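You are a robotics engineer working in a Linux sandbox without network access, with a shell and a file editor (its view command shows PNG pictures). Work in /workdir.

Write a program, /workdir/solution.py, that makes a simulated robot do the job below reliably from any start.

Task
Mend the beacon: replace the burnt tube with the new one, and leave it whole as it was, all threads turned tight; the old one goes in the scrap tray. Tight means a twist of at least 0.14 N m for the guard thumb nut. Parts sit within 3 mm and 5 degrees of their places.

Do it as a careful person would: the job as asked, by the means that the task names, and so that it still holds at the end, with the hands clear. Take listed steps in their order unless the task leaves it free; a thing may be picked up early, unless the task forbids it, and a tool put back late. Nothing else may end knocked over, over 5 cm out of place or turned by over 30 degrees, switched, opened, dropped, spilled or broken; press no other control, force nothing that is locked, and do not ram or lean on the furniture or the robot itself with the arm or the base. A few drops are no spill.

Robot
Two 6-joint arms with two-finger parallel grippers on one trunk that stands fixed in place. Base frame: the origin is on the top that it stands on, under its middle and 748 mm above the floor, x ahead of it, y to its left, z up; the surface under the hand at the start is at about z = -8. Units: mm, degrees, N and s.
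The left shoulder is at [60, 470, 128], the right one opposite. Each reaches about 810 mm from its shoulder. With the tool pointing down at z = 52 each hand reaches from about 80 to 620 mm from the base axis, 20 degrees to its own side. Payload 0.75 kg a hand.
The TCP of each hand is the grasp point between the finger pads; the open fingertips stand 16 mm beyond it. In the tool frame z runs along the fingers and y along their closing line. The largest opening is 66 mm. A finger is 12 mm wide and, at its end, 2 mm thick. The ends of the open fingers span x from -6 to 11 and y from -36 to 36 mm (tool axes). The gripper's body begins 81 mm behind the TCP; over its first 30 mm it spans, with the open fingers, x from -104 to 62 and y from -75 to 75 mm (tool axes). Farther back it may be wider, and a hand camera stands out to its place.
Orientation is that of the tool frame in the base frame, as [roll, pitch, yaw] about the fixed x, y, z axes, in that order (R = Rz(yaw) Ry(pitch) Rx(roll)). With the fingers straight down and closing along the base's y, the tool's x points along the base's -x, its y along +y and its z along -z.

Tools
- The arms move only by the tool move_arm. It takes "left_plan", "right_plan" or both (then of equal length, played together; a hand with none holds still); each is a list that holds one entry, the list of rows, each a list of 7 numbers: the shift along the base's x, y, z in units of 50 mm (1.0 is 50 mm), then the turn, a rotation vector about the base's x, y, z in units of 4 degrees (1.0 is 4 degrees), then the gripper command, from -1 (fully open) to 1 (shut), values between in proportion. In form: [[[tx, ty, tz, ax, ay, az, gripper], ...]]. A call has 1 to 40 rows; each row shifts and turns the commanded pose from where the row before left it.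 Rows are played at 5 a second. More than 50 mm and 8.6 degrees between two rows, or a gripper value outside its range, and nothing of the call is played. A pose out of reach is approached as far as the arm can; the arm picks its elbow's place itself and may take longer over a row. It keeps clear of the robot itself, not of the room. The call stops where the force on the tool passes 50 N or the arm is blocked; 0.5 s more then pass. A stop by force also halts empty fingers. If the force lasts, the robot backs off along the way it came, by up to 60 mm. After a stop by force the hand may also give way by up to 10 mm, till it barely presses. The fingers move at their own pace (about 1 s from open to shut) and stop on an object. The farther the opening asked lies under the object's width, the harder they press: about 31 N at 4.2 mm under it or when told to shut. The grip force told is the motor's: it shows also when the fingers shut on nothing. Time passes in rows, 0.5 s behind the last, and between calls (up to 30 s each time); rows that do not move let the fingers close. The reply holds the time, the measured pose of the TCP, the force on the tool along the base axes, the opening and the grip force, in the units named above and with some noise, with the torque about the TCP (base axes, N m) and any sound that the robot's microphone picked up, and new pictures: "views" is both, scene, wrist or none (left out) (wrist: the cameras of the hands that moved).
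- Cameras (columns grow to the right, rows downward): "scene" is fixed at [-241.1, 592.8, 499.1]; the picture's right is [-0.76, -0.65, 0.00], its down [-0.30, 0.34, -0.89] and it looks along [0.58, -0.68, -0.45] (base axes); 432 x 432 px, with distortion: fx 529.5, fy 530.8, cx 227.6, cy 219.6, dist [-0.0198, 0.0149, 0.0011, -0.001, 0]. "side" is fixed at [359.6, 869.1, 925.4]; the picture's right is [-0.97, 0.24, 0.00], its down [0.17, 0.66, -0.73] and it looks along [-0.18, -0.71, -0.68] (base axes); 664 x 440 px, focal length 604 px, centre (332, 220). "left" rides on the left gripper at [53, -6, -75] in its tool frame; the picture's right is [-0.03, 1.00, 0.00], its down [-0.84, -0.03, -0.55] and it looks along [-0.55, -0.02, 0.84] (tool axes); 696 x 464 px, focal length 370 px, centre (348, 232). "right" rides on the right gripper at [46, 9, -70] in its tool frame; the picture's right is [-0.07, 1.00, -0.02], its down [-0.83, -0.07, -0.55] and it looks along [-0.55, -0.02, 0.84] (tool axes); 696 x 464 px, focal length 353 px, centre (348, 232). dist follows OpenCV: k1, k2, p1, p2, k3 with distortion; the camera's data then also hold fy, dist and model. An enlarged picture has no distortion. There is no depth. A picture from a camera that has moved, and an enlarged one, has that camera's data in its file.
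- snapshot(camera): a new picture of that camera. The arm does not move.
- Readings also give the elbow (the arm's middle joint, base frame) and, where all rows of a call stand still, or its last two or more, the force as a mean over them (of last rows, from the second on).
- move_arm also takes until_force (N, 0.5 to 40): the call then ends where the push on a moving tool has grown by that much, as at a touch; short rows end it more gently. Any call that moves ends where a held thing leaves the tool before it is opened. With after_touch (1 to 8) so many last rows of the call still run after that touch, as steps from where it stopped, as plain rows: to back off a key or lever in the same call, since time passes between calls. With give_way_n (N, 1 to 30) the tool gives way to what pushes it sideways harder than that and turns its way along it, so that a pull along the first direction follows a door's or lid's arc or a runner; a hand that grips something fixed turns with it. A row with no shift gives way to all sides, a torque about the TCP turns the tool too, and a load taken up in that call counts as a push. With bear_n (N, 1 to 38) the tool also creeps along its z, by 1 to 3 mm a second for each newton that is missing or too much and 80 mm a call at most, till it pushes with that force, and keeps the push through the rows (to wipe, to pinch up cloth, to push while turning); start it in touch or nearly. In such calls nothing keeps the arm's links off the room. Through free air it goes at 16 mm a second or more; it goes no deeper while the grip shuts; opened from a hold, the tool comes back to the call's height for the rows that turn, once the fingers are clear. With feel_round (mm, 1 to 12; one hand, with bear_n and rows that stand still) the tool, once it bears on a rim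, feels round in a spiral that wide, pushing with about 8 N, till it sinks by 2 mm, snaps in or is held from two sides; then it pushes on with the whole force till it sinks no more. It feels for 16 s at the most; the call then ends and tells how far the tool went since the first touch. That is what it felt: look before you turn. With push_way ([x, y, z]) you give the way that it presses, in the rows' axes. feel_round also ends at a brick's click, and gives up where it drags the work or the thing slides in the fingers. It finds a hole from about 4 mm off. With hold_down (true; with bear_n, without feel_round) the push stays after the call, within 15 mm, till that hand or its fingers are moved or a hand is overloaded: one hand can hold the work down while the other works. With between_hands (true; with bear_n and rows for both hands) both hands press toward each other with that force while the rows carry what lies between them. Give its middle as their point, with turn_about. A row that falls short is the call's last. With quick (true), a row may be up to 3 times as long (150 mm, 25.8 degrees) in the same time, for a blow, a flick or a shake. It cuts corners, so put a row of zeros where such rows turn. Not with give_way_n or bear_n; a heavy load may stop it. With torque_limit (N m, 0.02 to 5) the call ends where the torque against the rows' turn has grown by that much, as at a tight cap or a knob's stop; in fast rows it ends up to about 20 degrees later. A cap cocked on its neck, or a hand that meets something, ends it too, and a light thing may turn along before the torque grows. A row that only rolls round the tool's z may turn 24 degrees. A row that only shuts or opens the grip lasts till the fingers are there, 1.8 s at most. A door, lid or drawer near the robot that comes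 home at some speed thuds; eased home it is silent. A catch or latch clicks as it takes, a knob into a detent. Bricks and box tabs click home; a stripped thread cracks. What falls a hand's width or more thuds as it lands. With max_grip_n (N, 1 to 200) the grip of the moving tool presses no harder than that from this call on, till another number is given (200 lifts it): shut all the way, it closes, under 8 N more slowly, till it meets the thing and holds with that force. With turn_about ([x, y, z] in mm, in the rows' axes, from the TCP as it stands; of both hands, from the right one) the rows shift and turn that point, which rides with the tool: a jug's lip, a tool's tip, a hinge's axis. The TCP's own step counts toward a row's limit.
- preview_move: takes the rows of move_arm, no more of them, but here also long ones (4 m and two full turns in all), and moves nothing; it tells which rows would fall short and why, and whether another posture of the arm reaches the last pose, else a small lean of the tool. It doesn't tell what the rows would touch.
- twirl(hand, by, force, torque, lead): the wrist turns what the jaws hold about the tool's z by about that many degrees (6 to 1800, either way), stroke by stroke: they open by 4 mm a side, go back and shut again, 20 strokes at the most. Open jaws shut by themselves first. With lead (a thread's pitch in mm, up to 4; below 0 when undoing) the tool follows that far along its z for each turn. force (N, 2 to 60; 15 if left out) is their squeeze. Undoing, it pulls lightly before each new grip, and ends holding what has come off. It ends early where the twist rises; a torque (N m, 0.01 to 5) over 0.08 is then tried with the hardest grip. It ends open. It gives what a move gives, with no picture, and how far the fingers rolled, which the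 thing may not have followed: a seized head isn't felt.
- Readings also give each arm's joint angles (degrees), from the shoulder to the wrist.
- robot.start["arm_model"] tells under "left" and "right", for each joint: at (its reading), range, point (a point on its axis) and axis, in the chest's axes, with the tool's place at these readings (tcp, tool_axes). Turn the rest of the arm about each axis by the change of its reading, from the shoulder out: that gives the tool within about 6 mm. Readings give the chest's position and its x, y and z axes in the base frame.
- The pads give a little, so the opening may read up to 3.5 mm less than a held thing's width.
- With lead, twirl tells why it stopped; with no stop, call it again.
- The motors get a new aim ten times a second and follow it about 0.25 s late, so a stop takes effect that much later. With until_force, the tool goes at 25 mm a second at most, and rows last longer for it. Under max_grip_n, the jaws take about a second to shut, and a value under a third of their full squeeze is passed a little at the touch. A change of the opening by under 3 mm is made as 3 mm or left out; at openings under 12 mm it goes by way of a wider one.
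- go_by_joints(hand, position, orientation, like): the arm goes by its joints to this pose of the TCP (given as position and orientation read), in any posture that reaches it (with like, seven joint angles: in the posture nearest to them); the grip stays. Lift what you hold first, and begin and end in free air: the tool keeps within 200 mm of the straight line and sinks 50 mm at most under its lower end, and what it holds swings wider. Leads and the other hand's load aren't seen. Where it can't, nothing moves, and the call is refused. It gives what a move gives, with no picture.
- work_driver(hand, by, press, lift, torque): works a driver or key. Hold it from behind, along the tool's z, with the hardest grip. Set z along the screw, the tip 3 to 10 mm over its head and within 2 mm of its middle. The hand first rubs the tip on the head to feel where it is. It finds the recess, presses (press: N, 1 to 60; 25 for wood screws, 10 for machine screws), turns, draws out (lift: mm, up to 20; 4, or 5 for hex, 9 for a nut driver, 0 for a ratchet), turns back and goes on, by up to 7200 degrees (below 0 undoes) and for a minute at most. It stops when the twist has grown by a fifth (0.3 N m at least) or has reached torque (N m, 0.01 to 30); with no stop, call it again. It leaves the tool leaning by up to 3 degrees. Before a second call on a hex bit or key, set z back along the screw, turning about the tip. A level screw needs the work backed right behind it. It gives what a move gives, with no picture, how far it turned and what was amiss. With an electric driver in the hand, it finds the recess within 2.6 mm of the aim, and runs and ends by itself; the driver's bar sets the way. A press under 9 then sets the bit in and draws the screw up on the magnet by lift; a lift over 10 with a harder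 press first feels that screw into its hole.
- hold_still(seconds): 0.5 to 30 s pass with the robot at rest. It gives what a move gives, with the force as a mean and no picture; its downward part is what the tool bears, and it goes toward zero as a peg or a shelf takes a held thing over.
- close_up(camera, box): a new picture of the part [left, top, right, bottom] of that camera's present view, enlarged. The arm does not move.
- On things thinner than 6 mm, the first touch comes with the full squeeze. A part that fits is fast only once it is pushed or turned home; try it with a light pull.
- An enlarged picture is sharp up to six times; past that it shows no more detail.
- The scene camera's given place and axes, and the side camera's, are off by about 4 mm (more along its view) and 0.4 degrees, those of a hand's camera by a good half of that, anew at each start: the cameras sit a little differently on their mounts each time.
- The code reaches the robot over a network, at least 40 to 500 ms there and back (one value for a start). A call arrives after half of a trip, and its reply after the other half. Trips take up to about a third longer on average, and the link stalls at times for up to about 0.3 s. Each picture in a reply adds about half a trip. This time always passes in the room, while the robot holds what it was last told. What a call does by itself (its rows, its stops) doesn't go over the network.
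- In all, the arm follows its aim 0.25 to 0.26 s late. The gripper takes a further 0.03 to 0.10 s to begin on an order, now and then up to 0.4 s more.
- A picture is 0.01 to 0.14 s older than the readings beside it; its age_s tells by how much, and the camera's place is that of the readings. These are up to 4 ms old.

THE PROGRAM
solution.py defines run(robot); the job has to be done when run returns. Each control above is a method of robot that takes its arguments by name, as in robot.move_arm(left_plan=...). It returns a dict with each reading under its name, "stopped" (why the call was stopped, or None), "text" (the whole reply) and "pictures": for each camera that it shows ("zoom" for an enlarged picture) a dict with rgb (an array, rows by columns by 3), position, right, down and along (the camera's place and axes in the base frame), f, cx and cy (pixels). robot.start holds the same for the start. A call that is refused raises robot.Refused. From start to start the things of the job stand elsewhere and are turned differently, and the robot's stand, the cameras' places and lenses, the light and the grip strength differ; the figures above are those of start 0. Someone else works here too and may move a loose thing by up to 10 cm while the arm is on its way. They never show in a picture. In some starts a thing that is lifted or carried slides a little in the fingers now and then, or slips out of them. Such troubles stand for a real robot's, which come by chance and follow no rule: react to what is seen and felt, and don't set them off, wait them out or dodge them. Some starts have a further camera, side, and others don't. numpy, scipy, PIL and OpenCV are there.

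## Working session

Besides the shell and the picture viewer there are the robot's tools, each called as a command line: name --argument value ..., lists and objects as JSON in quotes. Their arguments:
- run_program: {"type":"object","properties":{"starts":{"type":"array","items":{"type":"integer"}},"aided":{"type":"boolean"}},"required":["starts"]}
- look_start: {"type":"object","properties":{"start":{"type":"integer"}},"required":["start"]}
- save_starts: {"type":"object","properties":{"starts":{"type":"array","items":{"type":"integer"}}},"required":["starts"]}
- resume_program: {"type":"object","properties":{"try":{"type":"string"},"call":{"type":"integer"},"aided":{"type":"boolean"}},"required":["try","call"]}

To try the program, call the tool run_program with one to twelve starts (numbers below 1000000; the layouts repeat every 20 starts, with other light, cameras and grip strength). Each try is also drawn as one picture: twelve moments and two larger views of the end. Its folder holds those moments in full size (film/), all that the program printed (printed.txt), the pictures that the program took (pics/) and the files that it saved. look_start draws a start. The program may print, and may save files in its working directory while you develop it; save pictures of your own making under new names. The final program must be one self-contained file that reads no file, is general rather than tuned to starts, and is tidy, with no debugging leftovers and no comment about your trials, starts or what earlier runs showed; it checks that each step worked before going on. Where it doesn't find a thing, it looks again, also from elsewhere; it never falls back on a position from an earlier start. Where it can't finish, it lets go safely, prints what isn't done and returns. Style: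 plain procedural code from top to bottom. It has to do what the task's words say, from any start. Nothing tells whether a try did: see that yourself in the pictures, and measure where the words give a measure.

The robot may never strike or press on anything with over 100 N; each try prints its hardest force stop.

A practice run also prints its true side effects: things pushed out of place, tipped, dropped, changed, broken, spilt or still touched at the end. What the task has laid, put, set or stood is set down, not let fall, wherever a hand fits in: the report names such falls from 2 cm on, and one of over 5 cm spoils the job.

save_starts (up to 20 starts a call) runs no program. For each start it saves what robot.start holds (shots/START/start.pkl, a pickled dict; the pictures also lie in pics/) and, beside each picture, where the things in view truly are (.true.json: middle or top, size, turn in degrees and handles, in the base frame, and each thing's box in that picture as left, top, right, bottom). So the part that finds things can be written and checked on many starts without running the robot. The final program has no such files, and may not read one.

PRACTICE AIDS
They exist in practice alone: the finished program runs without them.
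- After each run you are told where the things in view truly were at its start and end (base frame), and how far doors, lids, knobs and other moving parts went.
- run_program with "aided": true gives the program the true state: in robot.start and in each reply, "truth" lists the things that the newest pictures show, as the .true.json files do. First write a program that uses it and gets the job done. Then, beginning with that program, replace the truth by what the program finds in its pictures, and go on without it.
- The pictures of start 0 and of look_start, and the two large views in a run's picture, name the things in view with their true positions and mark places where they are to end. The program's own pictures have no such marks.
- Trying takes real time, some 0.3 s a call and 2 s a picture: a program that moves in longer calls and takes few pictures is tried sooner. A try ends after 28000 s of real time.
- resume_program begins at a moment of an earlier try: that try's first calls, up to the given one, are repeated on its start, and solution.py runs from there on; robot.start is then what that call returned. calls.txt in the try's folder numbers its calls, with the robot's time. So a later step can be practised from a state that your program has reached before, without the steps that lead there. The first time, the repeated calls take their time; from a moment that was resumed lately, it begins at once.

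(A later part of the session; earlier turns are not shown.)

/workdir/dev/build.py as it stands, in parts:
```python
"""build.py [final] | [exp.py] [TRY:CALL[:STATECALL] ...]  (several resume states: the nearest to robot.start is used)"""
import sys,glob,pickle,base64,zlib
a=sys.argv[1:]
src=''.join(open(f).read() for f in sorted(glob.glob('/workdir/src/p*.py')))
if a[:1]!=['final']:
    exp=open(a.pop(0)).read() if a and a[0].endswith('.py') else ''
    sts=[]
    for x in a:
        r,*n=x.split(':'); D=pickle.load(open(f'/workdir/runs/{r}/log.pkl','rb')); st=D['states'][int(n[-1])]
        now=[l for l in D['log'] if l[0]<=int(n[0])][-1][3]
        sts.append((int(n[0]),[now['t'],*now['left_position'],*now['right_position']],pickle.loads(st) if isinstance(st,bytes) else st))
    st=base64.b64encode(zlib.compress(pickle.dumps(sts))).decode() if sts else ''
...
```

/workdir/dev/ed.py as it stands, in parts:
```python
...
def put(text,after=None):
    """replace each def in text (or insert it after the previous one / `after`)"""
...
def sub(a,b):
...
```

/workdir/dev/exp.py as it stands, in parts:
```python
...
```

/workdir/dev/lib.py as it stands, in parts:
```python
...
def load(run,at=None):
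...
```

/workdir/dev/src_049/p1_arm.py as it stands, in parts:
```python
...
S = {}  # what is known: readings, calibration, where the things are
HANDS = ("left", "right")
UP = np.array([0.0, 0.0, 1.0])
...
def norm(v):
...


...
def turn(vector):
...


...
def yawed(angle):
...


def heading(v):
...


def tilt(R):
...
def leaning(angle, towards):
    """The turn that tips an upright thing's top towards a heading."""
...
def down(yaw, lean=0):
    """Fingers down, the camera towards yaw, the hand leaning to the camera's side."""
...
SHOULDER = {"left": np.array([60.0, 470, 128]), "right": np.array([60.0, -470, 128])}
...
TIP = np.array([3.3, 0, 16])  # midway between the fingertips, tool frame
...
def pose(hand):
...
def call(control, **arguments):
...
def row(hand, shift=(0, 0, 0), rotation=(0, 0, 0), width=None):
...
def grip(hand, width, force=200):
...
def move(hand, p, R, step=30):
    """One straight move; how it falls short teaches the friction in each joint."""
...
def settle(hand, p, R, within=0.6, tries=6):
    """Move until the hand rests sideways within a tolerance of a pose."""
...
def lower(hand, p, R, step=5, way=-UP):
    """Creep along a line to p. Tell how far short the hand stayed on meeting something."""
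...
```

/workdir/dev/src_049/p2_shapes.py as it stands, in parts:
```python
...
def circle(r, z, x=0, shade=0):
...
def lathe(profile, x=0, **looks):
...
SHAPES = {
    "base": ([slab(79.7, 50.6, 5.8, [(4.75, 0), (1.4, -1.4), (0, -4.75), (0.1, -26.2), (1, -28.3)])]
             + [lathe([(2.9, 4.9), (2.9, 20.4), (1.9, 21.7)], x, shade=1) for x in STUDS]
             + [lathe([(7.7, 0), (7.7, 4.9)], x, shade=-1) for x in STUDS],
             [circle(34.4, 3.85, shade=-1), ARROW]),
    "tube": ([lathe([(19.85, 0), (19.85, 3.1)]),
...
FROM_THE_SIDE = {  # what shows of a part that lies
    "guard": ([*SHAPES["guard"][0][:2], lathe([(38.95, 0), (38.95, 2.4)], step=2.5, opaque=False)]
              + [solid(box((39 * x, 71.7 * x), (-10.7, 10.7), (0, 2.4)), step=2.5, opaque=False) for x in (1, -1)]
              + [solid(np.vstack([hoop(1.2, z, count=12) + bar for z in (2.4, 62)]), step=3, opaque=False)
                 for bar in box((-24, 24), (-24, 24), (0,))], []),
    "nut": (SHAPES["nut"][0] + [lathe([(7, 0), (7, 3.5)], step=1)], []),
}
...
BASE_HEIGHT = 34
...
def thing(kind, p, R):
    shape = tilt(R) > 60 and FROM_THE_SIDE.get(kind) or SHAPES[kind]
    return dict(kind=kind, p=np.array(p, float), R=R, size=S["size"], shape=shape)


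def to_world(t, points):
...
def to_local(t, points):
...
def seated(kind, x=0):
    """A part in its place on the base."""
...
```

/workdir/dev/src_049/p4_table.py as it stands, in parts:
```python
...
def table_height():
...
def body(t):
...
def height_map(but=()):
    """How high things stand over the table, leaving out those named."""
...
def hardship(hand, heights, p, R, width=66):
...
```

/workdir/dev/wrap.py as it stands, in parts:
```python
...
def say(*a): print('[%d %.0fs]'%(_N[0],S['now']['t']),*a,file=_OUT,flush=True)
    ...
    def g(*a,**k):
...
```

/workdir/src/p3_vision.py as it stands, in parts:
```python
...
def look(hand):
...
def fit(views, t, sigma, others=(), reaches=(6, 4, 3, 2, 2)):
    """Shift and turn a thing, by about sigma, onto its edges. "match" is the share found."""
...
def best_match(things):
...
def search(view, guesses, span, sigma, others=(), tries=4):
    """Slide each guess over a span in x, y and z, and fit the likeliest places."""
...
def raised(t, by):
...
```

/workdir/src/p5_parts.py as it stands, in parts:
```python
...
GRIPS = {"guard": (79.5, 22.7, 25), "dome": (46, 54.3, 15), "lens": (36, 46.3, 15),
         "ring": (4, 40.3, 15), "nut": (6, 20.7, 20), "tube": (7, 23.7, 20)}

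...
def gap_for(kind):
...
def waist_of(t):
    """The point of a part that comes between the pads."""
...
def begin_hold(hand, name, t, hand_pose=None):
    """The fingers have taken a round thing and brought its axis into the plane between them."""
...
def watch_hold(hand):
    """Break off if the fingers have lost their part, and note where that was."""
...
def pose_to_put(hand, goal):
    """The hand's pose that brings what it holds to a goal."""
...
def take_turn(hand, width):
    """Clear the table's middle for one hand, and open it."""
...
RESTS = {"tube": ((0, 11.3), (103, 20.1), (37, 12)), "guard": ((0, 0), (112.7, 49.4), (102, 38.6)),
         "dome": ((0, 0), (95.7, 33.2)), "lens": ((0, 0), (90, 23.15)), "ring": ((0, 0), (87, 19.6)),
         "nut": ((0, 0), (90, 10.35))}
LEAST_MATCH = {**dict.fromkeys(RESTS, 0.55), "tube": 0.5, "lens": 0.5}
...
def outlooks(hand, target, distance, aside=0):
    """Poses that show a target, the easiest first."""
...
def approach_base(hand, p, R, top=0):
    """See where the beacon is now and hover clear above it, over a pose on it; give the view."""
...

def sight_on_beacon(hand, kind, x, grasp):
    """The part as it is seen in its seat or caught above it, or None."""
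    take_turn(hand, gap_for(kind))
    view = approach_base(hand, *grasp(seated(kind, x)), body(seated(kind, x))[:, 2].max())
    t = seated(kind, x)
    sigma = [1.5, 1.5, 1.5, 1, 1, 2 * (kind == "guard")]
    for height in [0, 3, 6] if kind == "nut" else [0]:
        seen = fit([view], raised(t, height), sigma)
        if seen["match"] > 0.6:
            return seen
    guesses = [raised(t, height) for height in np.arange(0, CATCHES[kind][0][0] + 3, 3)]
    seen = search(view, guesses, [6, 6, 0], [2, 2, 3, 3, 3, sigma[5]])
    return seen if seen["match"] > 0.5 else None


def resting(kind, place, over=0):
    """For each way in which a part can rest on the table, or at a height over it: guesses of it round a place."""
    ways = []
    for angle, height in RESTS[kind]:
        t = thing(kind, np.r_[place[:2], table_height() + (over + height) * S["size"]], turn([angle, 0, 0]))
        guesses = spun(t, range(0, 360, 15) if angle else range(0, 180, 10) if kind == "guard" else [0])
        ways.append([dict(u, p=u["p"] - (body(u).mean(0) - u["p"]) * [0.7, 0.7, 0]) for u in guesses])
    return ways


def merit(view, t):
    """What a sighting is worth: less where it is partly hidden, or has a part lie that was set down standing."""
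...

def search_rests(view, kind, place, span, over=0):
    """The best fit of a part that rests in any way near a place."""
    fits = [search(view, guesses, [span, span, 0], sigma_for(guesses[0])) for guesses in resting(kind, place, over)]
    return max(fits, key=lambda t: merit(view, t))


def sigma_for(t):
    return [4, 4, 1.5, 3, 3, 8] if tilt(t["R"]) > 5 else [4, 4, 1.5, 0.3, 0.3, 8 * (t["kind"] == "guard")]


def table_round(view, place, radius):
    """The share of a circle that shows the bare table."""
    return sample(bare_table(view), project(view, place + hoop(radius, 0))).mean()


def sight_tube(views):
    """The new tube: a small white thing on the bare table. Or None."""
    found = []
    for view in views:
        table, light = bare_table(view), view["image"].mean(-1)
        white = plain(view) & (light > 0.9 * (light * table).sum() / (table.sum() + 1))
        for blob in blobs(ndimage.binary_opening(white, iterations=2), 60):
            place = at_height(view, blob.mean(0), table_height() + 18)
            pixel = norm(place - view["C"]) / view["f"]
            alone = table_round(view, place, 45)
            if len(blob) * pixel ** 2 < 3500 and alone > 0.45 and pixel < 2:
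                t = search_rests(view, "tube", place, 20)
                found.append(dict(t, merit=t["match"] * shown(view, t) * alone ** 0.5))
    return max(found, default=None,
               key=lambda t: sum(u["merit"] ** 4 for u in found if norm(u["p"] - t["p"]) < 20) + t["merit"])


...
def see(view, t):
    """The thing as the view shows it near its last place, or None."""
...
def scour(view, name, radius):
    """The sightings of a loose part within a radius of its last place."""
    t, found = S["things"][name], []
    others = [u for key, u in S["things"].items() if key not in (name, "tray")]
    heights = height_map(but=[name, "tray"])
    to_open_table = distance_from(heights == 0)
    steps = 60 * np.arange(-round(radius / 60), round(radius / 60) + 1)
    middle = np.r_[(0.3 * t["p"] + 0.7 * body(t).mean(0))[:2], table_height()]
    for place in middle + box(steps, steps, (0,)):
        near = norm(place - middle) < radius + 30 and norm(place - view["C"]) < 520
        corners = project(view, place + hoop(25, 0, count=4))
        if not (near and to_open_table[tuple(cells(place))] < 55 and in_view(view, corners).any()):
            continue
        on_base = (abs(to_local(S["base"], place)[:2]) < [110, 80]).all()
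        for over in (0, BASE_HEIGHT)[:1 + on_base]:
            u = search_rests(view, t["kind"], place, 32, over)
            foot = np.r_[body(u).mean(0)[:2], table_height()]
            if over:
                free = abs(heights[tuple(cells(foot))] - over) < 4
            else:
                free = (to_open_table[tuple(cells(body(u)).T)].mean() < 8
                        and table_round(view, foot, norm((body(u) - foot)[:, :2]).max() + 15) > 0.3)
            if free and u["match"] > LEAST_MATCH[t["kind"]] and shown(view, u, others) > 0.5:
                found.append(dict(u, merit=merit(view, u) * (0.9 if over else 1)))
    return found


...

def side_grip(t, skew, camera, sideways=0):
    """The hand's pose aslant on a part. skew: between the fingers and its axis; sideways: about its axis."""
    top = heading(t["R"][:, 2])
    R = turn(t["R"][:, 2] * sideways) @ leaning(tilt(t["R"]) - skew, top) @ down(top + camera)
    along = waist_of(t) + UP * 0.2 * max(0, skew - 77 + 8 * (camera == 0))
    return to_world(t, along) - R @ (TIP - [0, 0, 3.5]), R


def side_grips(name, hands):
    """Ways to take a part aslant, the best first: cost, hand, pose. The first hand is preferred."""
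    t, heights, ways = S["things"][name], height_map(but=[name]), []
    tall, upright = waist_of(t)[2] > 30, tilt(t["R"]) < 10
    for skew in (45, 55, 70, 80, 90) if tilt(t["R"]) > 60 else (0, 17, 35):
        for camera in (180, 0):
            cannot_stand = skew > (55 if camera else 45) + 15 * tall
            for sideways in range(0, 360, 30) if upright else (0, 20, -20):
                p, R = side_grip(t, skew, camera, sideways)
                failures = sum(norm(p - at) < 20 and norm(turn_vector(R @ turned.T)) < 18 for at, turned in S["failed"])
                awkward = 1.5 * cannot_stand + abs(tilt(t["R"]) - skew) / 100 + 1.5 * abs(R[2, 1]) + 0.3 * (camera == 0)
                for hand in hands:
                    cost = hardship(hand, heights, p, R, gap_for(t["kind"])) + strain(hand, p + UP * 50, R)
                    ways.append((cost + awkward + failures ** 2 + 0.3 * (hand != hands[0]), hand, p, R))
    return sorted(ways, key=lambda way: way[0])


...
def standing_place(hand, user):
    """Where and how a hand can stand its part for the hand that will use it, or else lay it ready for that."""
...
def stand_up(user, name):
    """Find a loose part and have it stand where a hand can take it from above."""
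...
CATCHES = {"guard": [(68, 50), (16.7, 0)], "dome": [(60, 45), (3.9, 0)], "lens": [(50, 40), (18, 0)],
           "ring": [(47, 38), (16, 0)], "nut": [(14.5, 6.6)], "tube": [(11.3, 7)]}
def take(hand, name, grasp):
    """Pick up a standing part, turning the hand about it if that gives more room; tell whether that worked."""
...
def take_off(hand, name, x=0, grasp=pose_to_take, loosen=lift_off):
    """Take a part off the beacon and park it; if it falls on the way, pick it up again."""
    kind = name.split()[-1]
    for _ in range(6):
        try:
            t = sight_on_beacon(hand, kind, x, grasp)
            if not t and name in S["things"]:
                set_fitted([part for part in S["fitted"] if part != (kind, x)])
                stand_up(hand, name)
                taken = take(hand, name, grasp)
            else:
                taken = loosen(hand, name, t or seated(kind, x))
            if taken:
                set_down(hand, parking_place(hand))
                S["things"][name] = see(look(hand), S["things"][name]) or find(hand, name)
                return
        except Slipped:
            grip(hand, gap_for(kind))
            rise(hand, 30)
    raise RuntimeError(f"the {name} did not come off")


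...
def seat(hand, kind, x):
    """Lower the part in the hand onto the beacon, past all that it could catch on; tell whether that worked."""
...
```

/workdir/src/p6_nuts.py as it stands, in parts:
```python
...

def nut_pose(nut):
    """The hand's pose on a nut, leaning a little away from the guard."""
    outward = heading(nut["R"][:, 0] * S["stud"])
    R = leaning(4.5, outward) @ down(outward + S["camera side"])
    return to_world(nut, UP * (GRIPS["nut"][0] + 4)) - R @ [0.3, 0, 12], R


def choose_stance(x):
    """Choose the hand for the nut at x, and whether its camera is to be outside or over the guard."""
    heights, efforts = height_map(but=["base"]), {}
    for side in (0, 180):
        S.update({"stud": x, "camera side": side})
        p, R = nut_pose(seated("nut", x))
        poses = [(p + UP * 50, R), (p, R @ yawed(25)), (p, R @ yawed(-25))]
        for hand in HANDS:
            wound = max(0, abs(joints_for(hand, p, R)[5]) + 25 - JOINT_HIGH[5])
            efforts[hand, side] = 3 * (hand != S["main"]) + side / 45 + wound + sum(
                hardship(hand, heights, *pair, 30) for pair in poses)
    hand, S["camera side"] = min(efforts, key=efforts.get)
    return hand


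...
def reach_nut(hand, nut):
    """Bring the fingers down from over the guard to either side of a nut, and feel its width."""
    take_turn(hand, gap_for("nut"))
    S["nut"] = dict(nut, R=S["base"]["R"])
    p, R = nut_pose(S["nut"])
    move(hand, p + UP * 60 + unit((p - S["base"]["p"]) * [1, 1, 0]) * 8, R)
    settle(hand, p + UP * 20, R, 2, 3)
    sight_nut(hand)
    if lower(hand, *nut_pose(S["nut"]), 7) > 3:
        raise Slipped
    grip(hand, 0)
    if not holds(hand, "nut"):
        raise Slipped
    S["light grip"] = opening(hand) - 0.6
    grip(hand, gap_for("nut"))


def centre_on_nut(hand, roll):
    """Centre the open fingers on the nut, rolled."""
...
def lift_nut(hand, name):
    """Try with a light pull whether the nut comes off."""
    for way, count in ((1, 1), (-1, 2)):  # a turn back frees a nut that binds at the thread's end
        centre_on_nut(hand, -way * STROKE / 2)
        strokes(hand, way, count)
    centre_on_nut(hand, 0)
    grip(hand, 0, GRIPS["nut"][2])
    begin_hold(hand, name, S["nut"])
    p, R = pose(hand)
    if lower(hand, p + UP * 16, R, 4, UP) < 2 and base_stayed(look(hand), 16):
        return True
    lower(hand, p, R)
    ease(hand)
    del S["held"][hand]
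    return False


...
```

```bash
cd /workdir && cp -r src dev/src_051 && cat dev/ed.py && python - <<'E'
import sys; sys.path.insert(0,'dev')
from ed import *
sub('''    "nut": (SHAPES["nut"][0] + [lathe([(7, 0), (7, 3.5)], step=1)], []),''',
'''    "nut": ([lathe([(8.8, 4), (10.35, 4.9), (10.35, 12.65), (9.65, 13.3)], step=1),
             lathe([(7.55, 0), (7.55, 4)], step=1)], [circle(7.55, 0), circle(2.65, 0), circle(3, 13.3)]),''')
sub('shape = tilt(R) > 60 and FROM_THE_SIDE','shape = tilt(R) > 45 and FROM_THE_SIDE')
sub('"nut": (6, 20.7, 20)','"nut": (3, 20.7, 20)')
sub('''         "dome": ((0, 0), (95.7, 33.2)), "lens": ((0, 0), (90, 23.15)), "ring": ((0, 0), (87, 19.6)),
         "nut": ((0, 0), (90, 10.35))}''','''         "dome": ((0, 0), (95.7, 33.2)), "lens": ((0, 0), (90, 23.15)), "ring": ((0, 0), (87, 19.6), (180, 15)),
         "nut": ((0, 0), (90, 10.35), (60, 6.5), (180, 13.3))}''')
sub('''range(0, 360, 15) if angle else range(0, 180, 10)''','''range(0, 360, 15) if angle % 180 else range(0, 180, 10)''')
sub('''[4, 4, 1.5, 3, 3, 8] if tilt(t["R"]) > 5 else''','''[4, 4, 1.5, 3, 3, 8] if 5 < tilt(t["R"]) < 175 else''')
put('''
def side_grip(t, skew, camera, sideways=0):
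    """The hand's pose aslant on a part. skew: between the fingers and its axis; sideways: about its axis."""
    top = heading(t["R"][:, 2])
    R = turn(t["R"][:, 2] * sideways) @ leaning(tilt(t["R"]) - skew, top) @ down(top + camera)
    along = waist_of(t) + UP * 0.2 * max(0, skew - 77 + 8 * (camera == 0)) * (skew <= 90)
    p = to_world(t, along) - R @ (TIP - [0, 0, 3.5])
    lowest = (p + R @ TIP)[2] - 5 * abs(R[2, 0])
    return p + UP * max(0, table_height() + 1.5 - lowest), R
''')
sub('''    tall, upright = waist_of(t)[2] > 30, tilt(t["R"]) < 10
    for skew in (45, 55, 70, 80, 90) if tilt(t["R"]) > 60 else (0, 17, 35):''','''    tall, on_end = waist_of(t)[2] > 30, not 10 < tilt(t["R"]) < 170
    for skew in [(0, 17, 35), (45, 55, 70, 80, 90), (135,)][round(tilt(t["R"]) / 100)]:''')
sub('range(0, 360, 30) if upright else (0, 20, -20)','range(0, 360, 30) if on_end else (0, 20, -20)')
put('''
def turning_pose(nut):
    """The fingertips keep clear of the guard's tab."""
    return nut_pose(raised(nut, 3))
''',after='nut_pose')
sub('p, R = nut_pose(seated("nut", x))','p, R = turning_pose(seated("nut", x))')
sub('''    p, R = nut_pose(S["nut"])
    move(hand''','''    p, R = turning_pose(S["nut"])
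    move(hand''')
sub('if lower(hand, *nut_pose(S["nut"]), 7) > 3','if lower(hand, *turning_pose(S["nut"]), 7) > 3')
sub('''    p, R = nut_pose(S["nut"])
    settle(''','''    p, R = turning_pose(S["nut"])
    settle(''')
sub('''    centre_on_nut(hand, 0)
    grip(hand, 0, GRIPS''','''    centre_on_nut(hand, 0)
    lower(hand, *nut_pose(S["nut"]))
    grip(hand, 0, GRIPS''')
E
grep -n "GRIPS\[\"nut\"\]\|nut_pose" src/*.py
```

```text
"""helpers to edit src by function name"""
import re,glob
def _find(name):
    for f in sorted(glob.glob('/workdir/src/p*.py')):
        s=open(f).read(); m=re.search(r'^def %s\(.*?(?=^\S|\Z)'%name,s.replace('\ndef %s('%name,'\ndef %s('%name),flags=re.S|re.M)
        if m: return f,s,m
    raise KeyError(name)
def put(text,after=None):
    """replace each def in text (or insert it after the previous one / `after`)"""
    for block in re.split(r'\n\n\n(?=def )',text.strip('\n')):
        name=re.match(r'def (\w+)',block)[1]
        try:
            f,s,m=_find(name); tail=m[0][len(m[0].rstrip('\n')):]; s=s[:m.start()]+block+tail+s[m.end():]
        except KeyError:
            f,s,m=_find(after); e=m.start()+len(m[0].rstrip('\n')); s=s[:e]+'\n\n\n'+block+s[e:]
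        open(f,'w').write(s); after=name
def drop(*names):
    for name in names:
        f,s,m=_find(name); s=s[:m.start()]+s[m.end():]; open(f,'w').write(s.rstrip('\n')+'\n')
def sub(a,b):
    hits=[f for f in glob.glob('/workdir/src/p*.py') if a in open(f).read()]
    assert len(hits)==1 and open(hits[0]).read().count(a)==1,(a,hits)
    s=open(hits[0]).read(); open(hits[0],'w').write(s.replace(a,b))
src/p6_nuts.py:11:def nut_pose(nut):
src/p6_nuts.py:15:    return to_world(nut, UP * (GRIPS["nut"][0] + 4)) - R @ [0.3, 0, 12], R
src/p6_nuts.py:20:    return nut_pose(raised(nut, 3))
src/p6_nuts.py:115:        if -3.3 < opening(hand) - GRIPS["nut"][1] * S["size"] < 0.8:
src/p6_nuts.py:152:    lower(hand, *nut_pose(S["nut"]))
src/p6_nuts.py:153:    grip(hand, 0, GRIPS["nut"][2])
src/p6_nuts.py:200:    take_off(choose_stance(NUTS[name]), name, NUTS[name], nut_pose, turn_off)
src/p6_nuts.py:208:            put_on(hand, name, x, nut_pose)
src/p6_nuts.py:210:        nut = sight_on_beacon(hand, "nut", x, nut_pose)
```

```bash
cd /workdir && cat > dev/t1.py <<'E'
exec(open('/workdir/dev/lib.py').read())
D=load('051_start104',310)
for v in D['views']:
    if v['n'] in (266,271,274,277,279,283,310,312,314,316):
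        tr=[t for t in v['truth'] if 'nut' in t['name']][1]; c=np.array(tr['centre'])
        fits=[search(v,g,[32,32,0],sigma_for(g[0])) for g in resting('nut',c)]
        s=' '.join('(%.2f d%d t%d h%d)'%(t['match'],norm(body(t).mean(0)-c),tilt(t['R']),heading(t['R'][:,2])) for t in fits)
        t=fits[1]; m=body(t).mean(0)
        fl=[dict(t,R=yawed(a)@t['R'],p=m+yawed(a)@(t['p']-m)) for a in (165,180,195)]
        u=search(v,fl,[5,5,0],sigma_for(t))
        print(v['n'],tr['tilt'],s,'flip %.2f'%u['match'])
D=load('051_start107',189)
for v in D['views']:
    if v['n']>189:
        for tr in [t for t in v['truth'] if 'nut' in t['name'] and t['centre'][2]<15]:
            c=np.array(tr['centre'])
            fits=[search(v,g,[32,32,0],sigma_for(g[0])) for g in resting('nut',c)]
            print(v['n'],tr['tilt'],' '.join('(%.2f d%d t%d)'%(t['match'],norm(body(t).mean(0)-c),tilt(t['R'])) for t in fits))
    if v['n']>215: break
E
python dev/t1.py
```

```text
266 90 (0.66 d3 t0 h-144) (0.58 d8 t90 h19) (0.55 d3 t59 h-46) (0.50 d4 t179 h-14) flip 0.47
271 90 (0.48 d5 t0 h-97) (0.70 d2 t88 h117) (0.87 d3 t60 h103) (0.56 d7 t179 h37) flip 0.60
274 90 (0.67 d3 t0 h162) (0.74 d2 t88 h104) (0.78 d3 t59 h82) (0.54 d6 t179 h45) flip 0.66
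277 90 (0.35 d4 t0 h-78) (0.73 d1 t89 h-27) (0.51 d4 t59 h73) (0.40 d5 t179 h-58) flip 0.56
279 90 (0.41 d3 t0 h-109) (0.75 d1 t89 h-26) (0.47 d3 t59 h-162) (0.46 d6 t179 h67) flip 0.53
283 90 (0.36 d4 t0 h-71) (0.81 d2 t88 h-26) (0.43 d3 t59 h-117) (0.44 d7 t179 h-106) flip 0.63
310 180 (0.39 d1 t0 h-106) (0.54 d2 t89 h43) (0.54 d3 t60 h105) (0.74 d2 t179 h22) flip 0.44
312 180 (0.44 d3 t0 h56) (0.53 d3 t90 h58) (0.60 d3 t59 h29) (0.75 d2 t179 h94) flip 0.62
314 180 (0.52 d2 t0 h122) (0.64 d1 t91 h121) (0.70 d1 t59 h119) (0.88 d2 t179 h-158) flip 0.61
316 180 (0.48 d3 t0 h117) (0.62 d3 t90 h-15) (0.61 d3 t59 h-26) (0.71 d3 t179 h19) flip 0.61
193 0 (0.01 d33 t0) (0.01 d41 t89) (0.01 d36 t60) (0.00 d39 t179)
197 0 (0.00 d44 t0) (0.00 d45 t90) (0.00 d44 t59) (0.00 d43 t180)
201 0 (0.01 d37 t0) (0.01 d44 t89) (0.02 d38 t60) (0.01 d39 t179)
206 0 (0.00 d44 t0) (0.00 d43 t90) (0.00 d40 t59) (0.00 d44 t180)
210 0 (0.00 d41 t0) (0.02 d44 t89) (0.00 d40 t60) (0.00 d30 t179)
215 0 (0.00 d36 t0) (0.00 d36 t90) (0.00 d36 t59) (0.00 d43 t180)
219 0 (0.00 d41 t0) (0.00 d41 t90) (0.00 d42 t59) (0.00 d42 t179)
```

```bash
cd /workdir && python - <<'E'
import sys; sys.path.insert(0,'dev')
from ed import *
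put('''
def search_rests(view, kind, place, span, over=0):
    """For each way in which a part can rest, its best fit near a place; the likeliest first."""
    fits = [search(view, guesses, [span, span, 0], sigma_for(guesses[0])) for guesses in resting(kind, place, over)]
    return sorted(fits, key=lambda t: -merit(view, t))


def look_closely(hand, name):
    """A loose part as it is seen from near by, or None. Unless it plainly stands, several views have to agree."""
    t, views, hints = S["things"][name], [], []
    for outlook in outlooks(hand, body(t).mean(0), {"guard": 250, "nut": 170}.get(t["kind"], 200))[:3]:
        travel(hand, *outlook)
        views.append(look(hand))
        hints += filter(None, [see(views[-1], t), *scour(views[-1], name, 0)])
        if not hints:
            return None
        fits = max(([fit([view], u, np.minimum(sigma_for(u), 2)) for view in views] for u in hints),
                   key=lambda fits: sum(map(merit, views, fits)))
        seen = best_match(fits)
        if seen["match"] > 0.7 and tilt(seen["R"]) < 10:
            break
    agreeing = [u for u in fits if u["match"] > LEAST_MATCH[t["kind"]] and norm(u["p"] - seen["p"]) < 4]
    return seen if seen["match"] > 0.7 or len(agreeing) > 1 else None
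''')
sub('t = search_rests(view, "tube", place, 20)','t = search_rests(view, "tube", place, 20)[0]')
sub('''        for over in (0, BASE_HEIGHT)[:1 + on_base]:
            u = search_rests(view, t["kind"], place, 32, over)
            foot''','''        fits = [(u, over) for over in (0, BASE_HEIGHT)[:1 + on_base]
                for u in search_rests(view, t["kind"], place, 32, over)]
        for u, over in fits:
            foot''')
put('''
def sight_on_beacon(hand, kind, x, grasp):
    """The part as it is seen in its seat or caught above it, or None."""
    take_turn(hand, gap_for(kind))
    view = approach_base(hand, *grasp(seated(kind, x)), body(seated(kind, x))[:, 2].max())
    t = seated(kind, x)
    sigma = [1.5, 1.5, 1.5, 1, 1, 2 * (kind == "guard")]
    for height in [0, 3, 6] if kind == "nut" else [0]:
        seen = fit([view], raised(t, height), sigma)
        if seen["match"] > 0.6:
            return seen
    guesses = [raised(t, height) for height in np.arange(0, CATCHES[kind][0][0] + 3, 3)]
    seen = search(view, guesses, [6, 6, 0], [2, 2, 3, 3, 3, sigma[5]])
    off_stud = kind == "nut" and norm((seen["p"] - t["p"])[:2]) > 4
    return seen if seen["match"] > 0.5 and not off_stud else None


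def astray(name, x):
    """Tell whether a part was last known to be well away from its seat."""
    t = S["things"].get(name)
    return bool(t) and norm((t["p"] - seated(t["kind"], x)["p"])[:2]) > 45
''')
sub('''            t = sight_on_beacon(hand, kind, x, grasp)
            if not t and name''','''            t = not astray(name, x) and sight_on_beacon(hand, kind, x, grasp)
            if not t and name''')
sub('''        t = sight_on_beacon(hand, kind, x, grasp)
        if t:''','''        t = not astray(name, x) and sight_on_beacon(hand, kind, x, grasp)
        if t:''')
E
cat > dev/t1.py <<'E'
exec(open('/workdir/dev/lib.py').read())
D=load('051_start104',310); VV={v['n']:v for v in D['views']}
travel=lambda *a:0
for ns,c in (((271,277,279),[215,31,0]),((271,274,283),[225,41,0]),((310,312,314),[-83,149,0])):
    it=iter(ns); look=lambda h:VV[next(it)]
    S['things']['first nut']=resting('nut',np.array(c))[0][0]
    t0=time.time(); t=look_closely('left','first nut')
    print(t and (t['p'],tilt(t['R']),heading(t['R'][:,2]),t['match']),time.time()-t0)
    S['things']['first nut']=t
    for w in side_grips('first nut',HANDS)[:3]: print(round(w[0],2),w[1],w[2],w[3][:,2],to_local(t,w[2]+w[3]@TIP))
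    begin_hold(w[1],'first nut',t,w[2:]); g=standing_place(w[1],'left'); print(' ->',g['p'],tilt(g['R']),hardship(w[1],height_map(),*pose_to_put(w[1],g),30)); S['held'].clear()
E
python dev/t1.py
```

```text
(array([209.62,  33.93,   5.65]), np.float64(89.61780863568636), np.float64(-27.232584573890357), np.float64(0.7748164962548977)) 4.840780735015869
0.35 left [225.33  25.85  14.11] [-0.51  0.26 -0.82] [-0.01 -2.92  5.95]
0.65 right [225.33  25.85  14.11] [-0.51  0.26 -0.82] [-0.01 -2.92  5.95]
0.75 right [226.49  25.25  12.28] [-0.62  0.32 -0.71] [-0.01 -2.52  5.48]
 -> [220.   -10.    -4.71] 0.0 0.0
(array([210.51,  31.37,   5.52]), np.float64(89.03696619419789), np.float64(-26.770443841864708), np.float64(0.8575564734419884)) 5.301447629928589
0.34 left [226.2   23.45  14.17] [-0.5   0.25 -0.83] [-0.   -2.92  5.95]
0.64 right [226.2   23.45  14.17] [-0.5   0.25 -0.83] [-0.   -2.92  5.95]
0.74 right [227.39  22.85  12.35] [-0.62  0.31 -0.72] [-0.   -2.52  5.48]
 -> [220.   -10.    -4.71] 0.0 0.0
(array([-82.93, 149.84,   8.43]), np.float64(179.98443113074714), np.float64(137.05194497138427), np.float64(0.8941798941798942)) 3.635608434677124
1.95 left [-91.11 157.45   9.3 ] [ 0.52 -0.48 -0.71] [1.85 1.72 8.28]
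1.95 left [-86.21 160.52   9.3 ] [ 0.21 -0.68 -0.71] [0.74 2.41 8.28]
1.95 left [-93.82 152.34   9.3 ] [ 0.69 -0.16 -0.71] [2.46 0.57 8.28]
 -> [-80.   150.     5.43] 90.0 0.0
```

```bash
cd /workdir && cat > dev/nutdrop.py <<'E'

_job0=job
def job():
    s=_job0()
    return [s[0],s[2]]+[("drop",drop_test,i) for i in range(4)]+[s[-2]]
def drop_test(i):
    hand=choose_stance(60); name='first nut'; rg=np.random.RandomState(int(S['now']['t']*1000)%2**31)
    try:
        while not take(hand,name,nut_pose): stand_up(hand,name)
        at,R0=pose(hand); at=at+UP*rg.uniform(40,90); move(hand,at,R0)
        move(hand,at,leaning(rg.uniform(25,50),heading(SHOULDER[hand]-at)+rg.uniform(-50,50))@R0)
        say('DROP',pose(hand)[0])
        call('move_arm',**{hand+'_plan':[[row(hand,width=40)]*3+[row(hand)]*6]}); watch_hold(hand)
    except Slipped: grip(hand,gap_for('nut'))
    take_off(hand,name,60,nut_pose,turn_off); print('ok',i,end='; ')
E
cat dev/trace.txt; python dev/undef.py; python dev/build.py dev/nutdrop.py
```

```text
look_round* stand_up* pick_up look_closely find_tray take_off* pull_tube* scrap_tube* put_on* screw_on* turn_tight* turn_off spin sight_on_beacon sink find lift_nut wrench push_home find_base choose_stance
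 tug unwedge tighten
unused ['bar', 'run']
long lines 0
2258 lines
```

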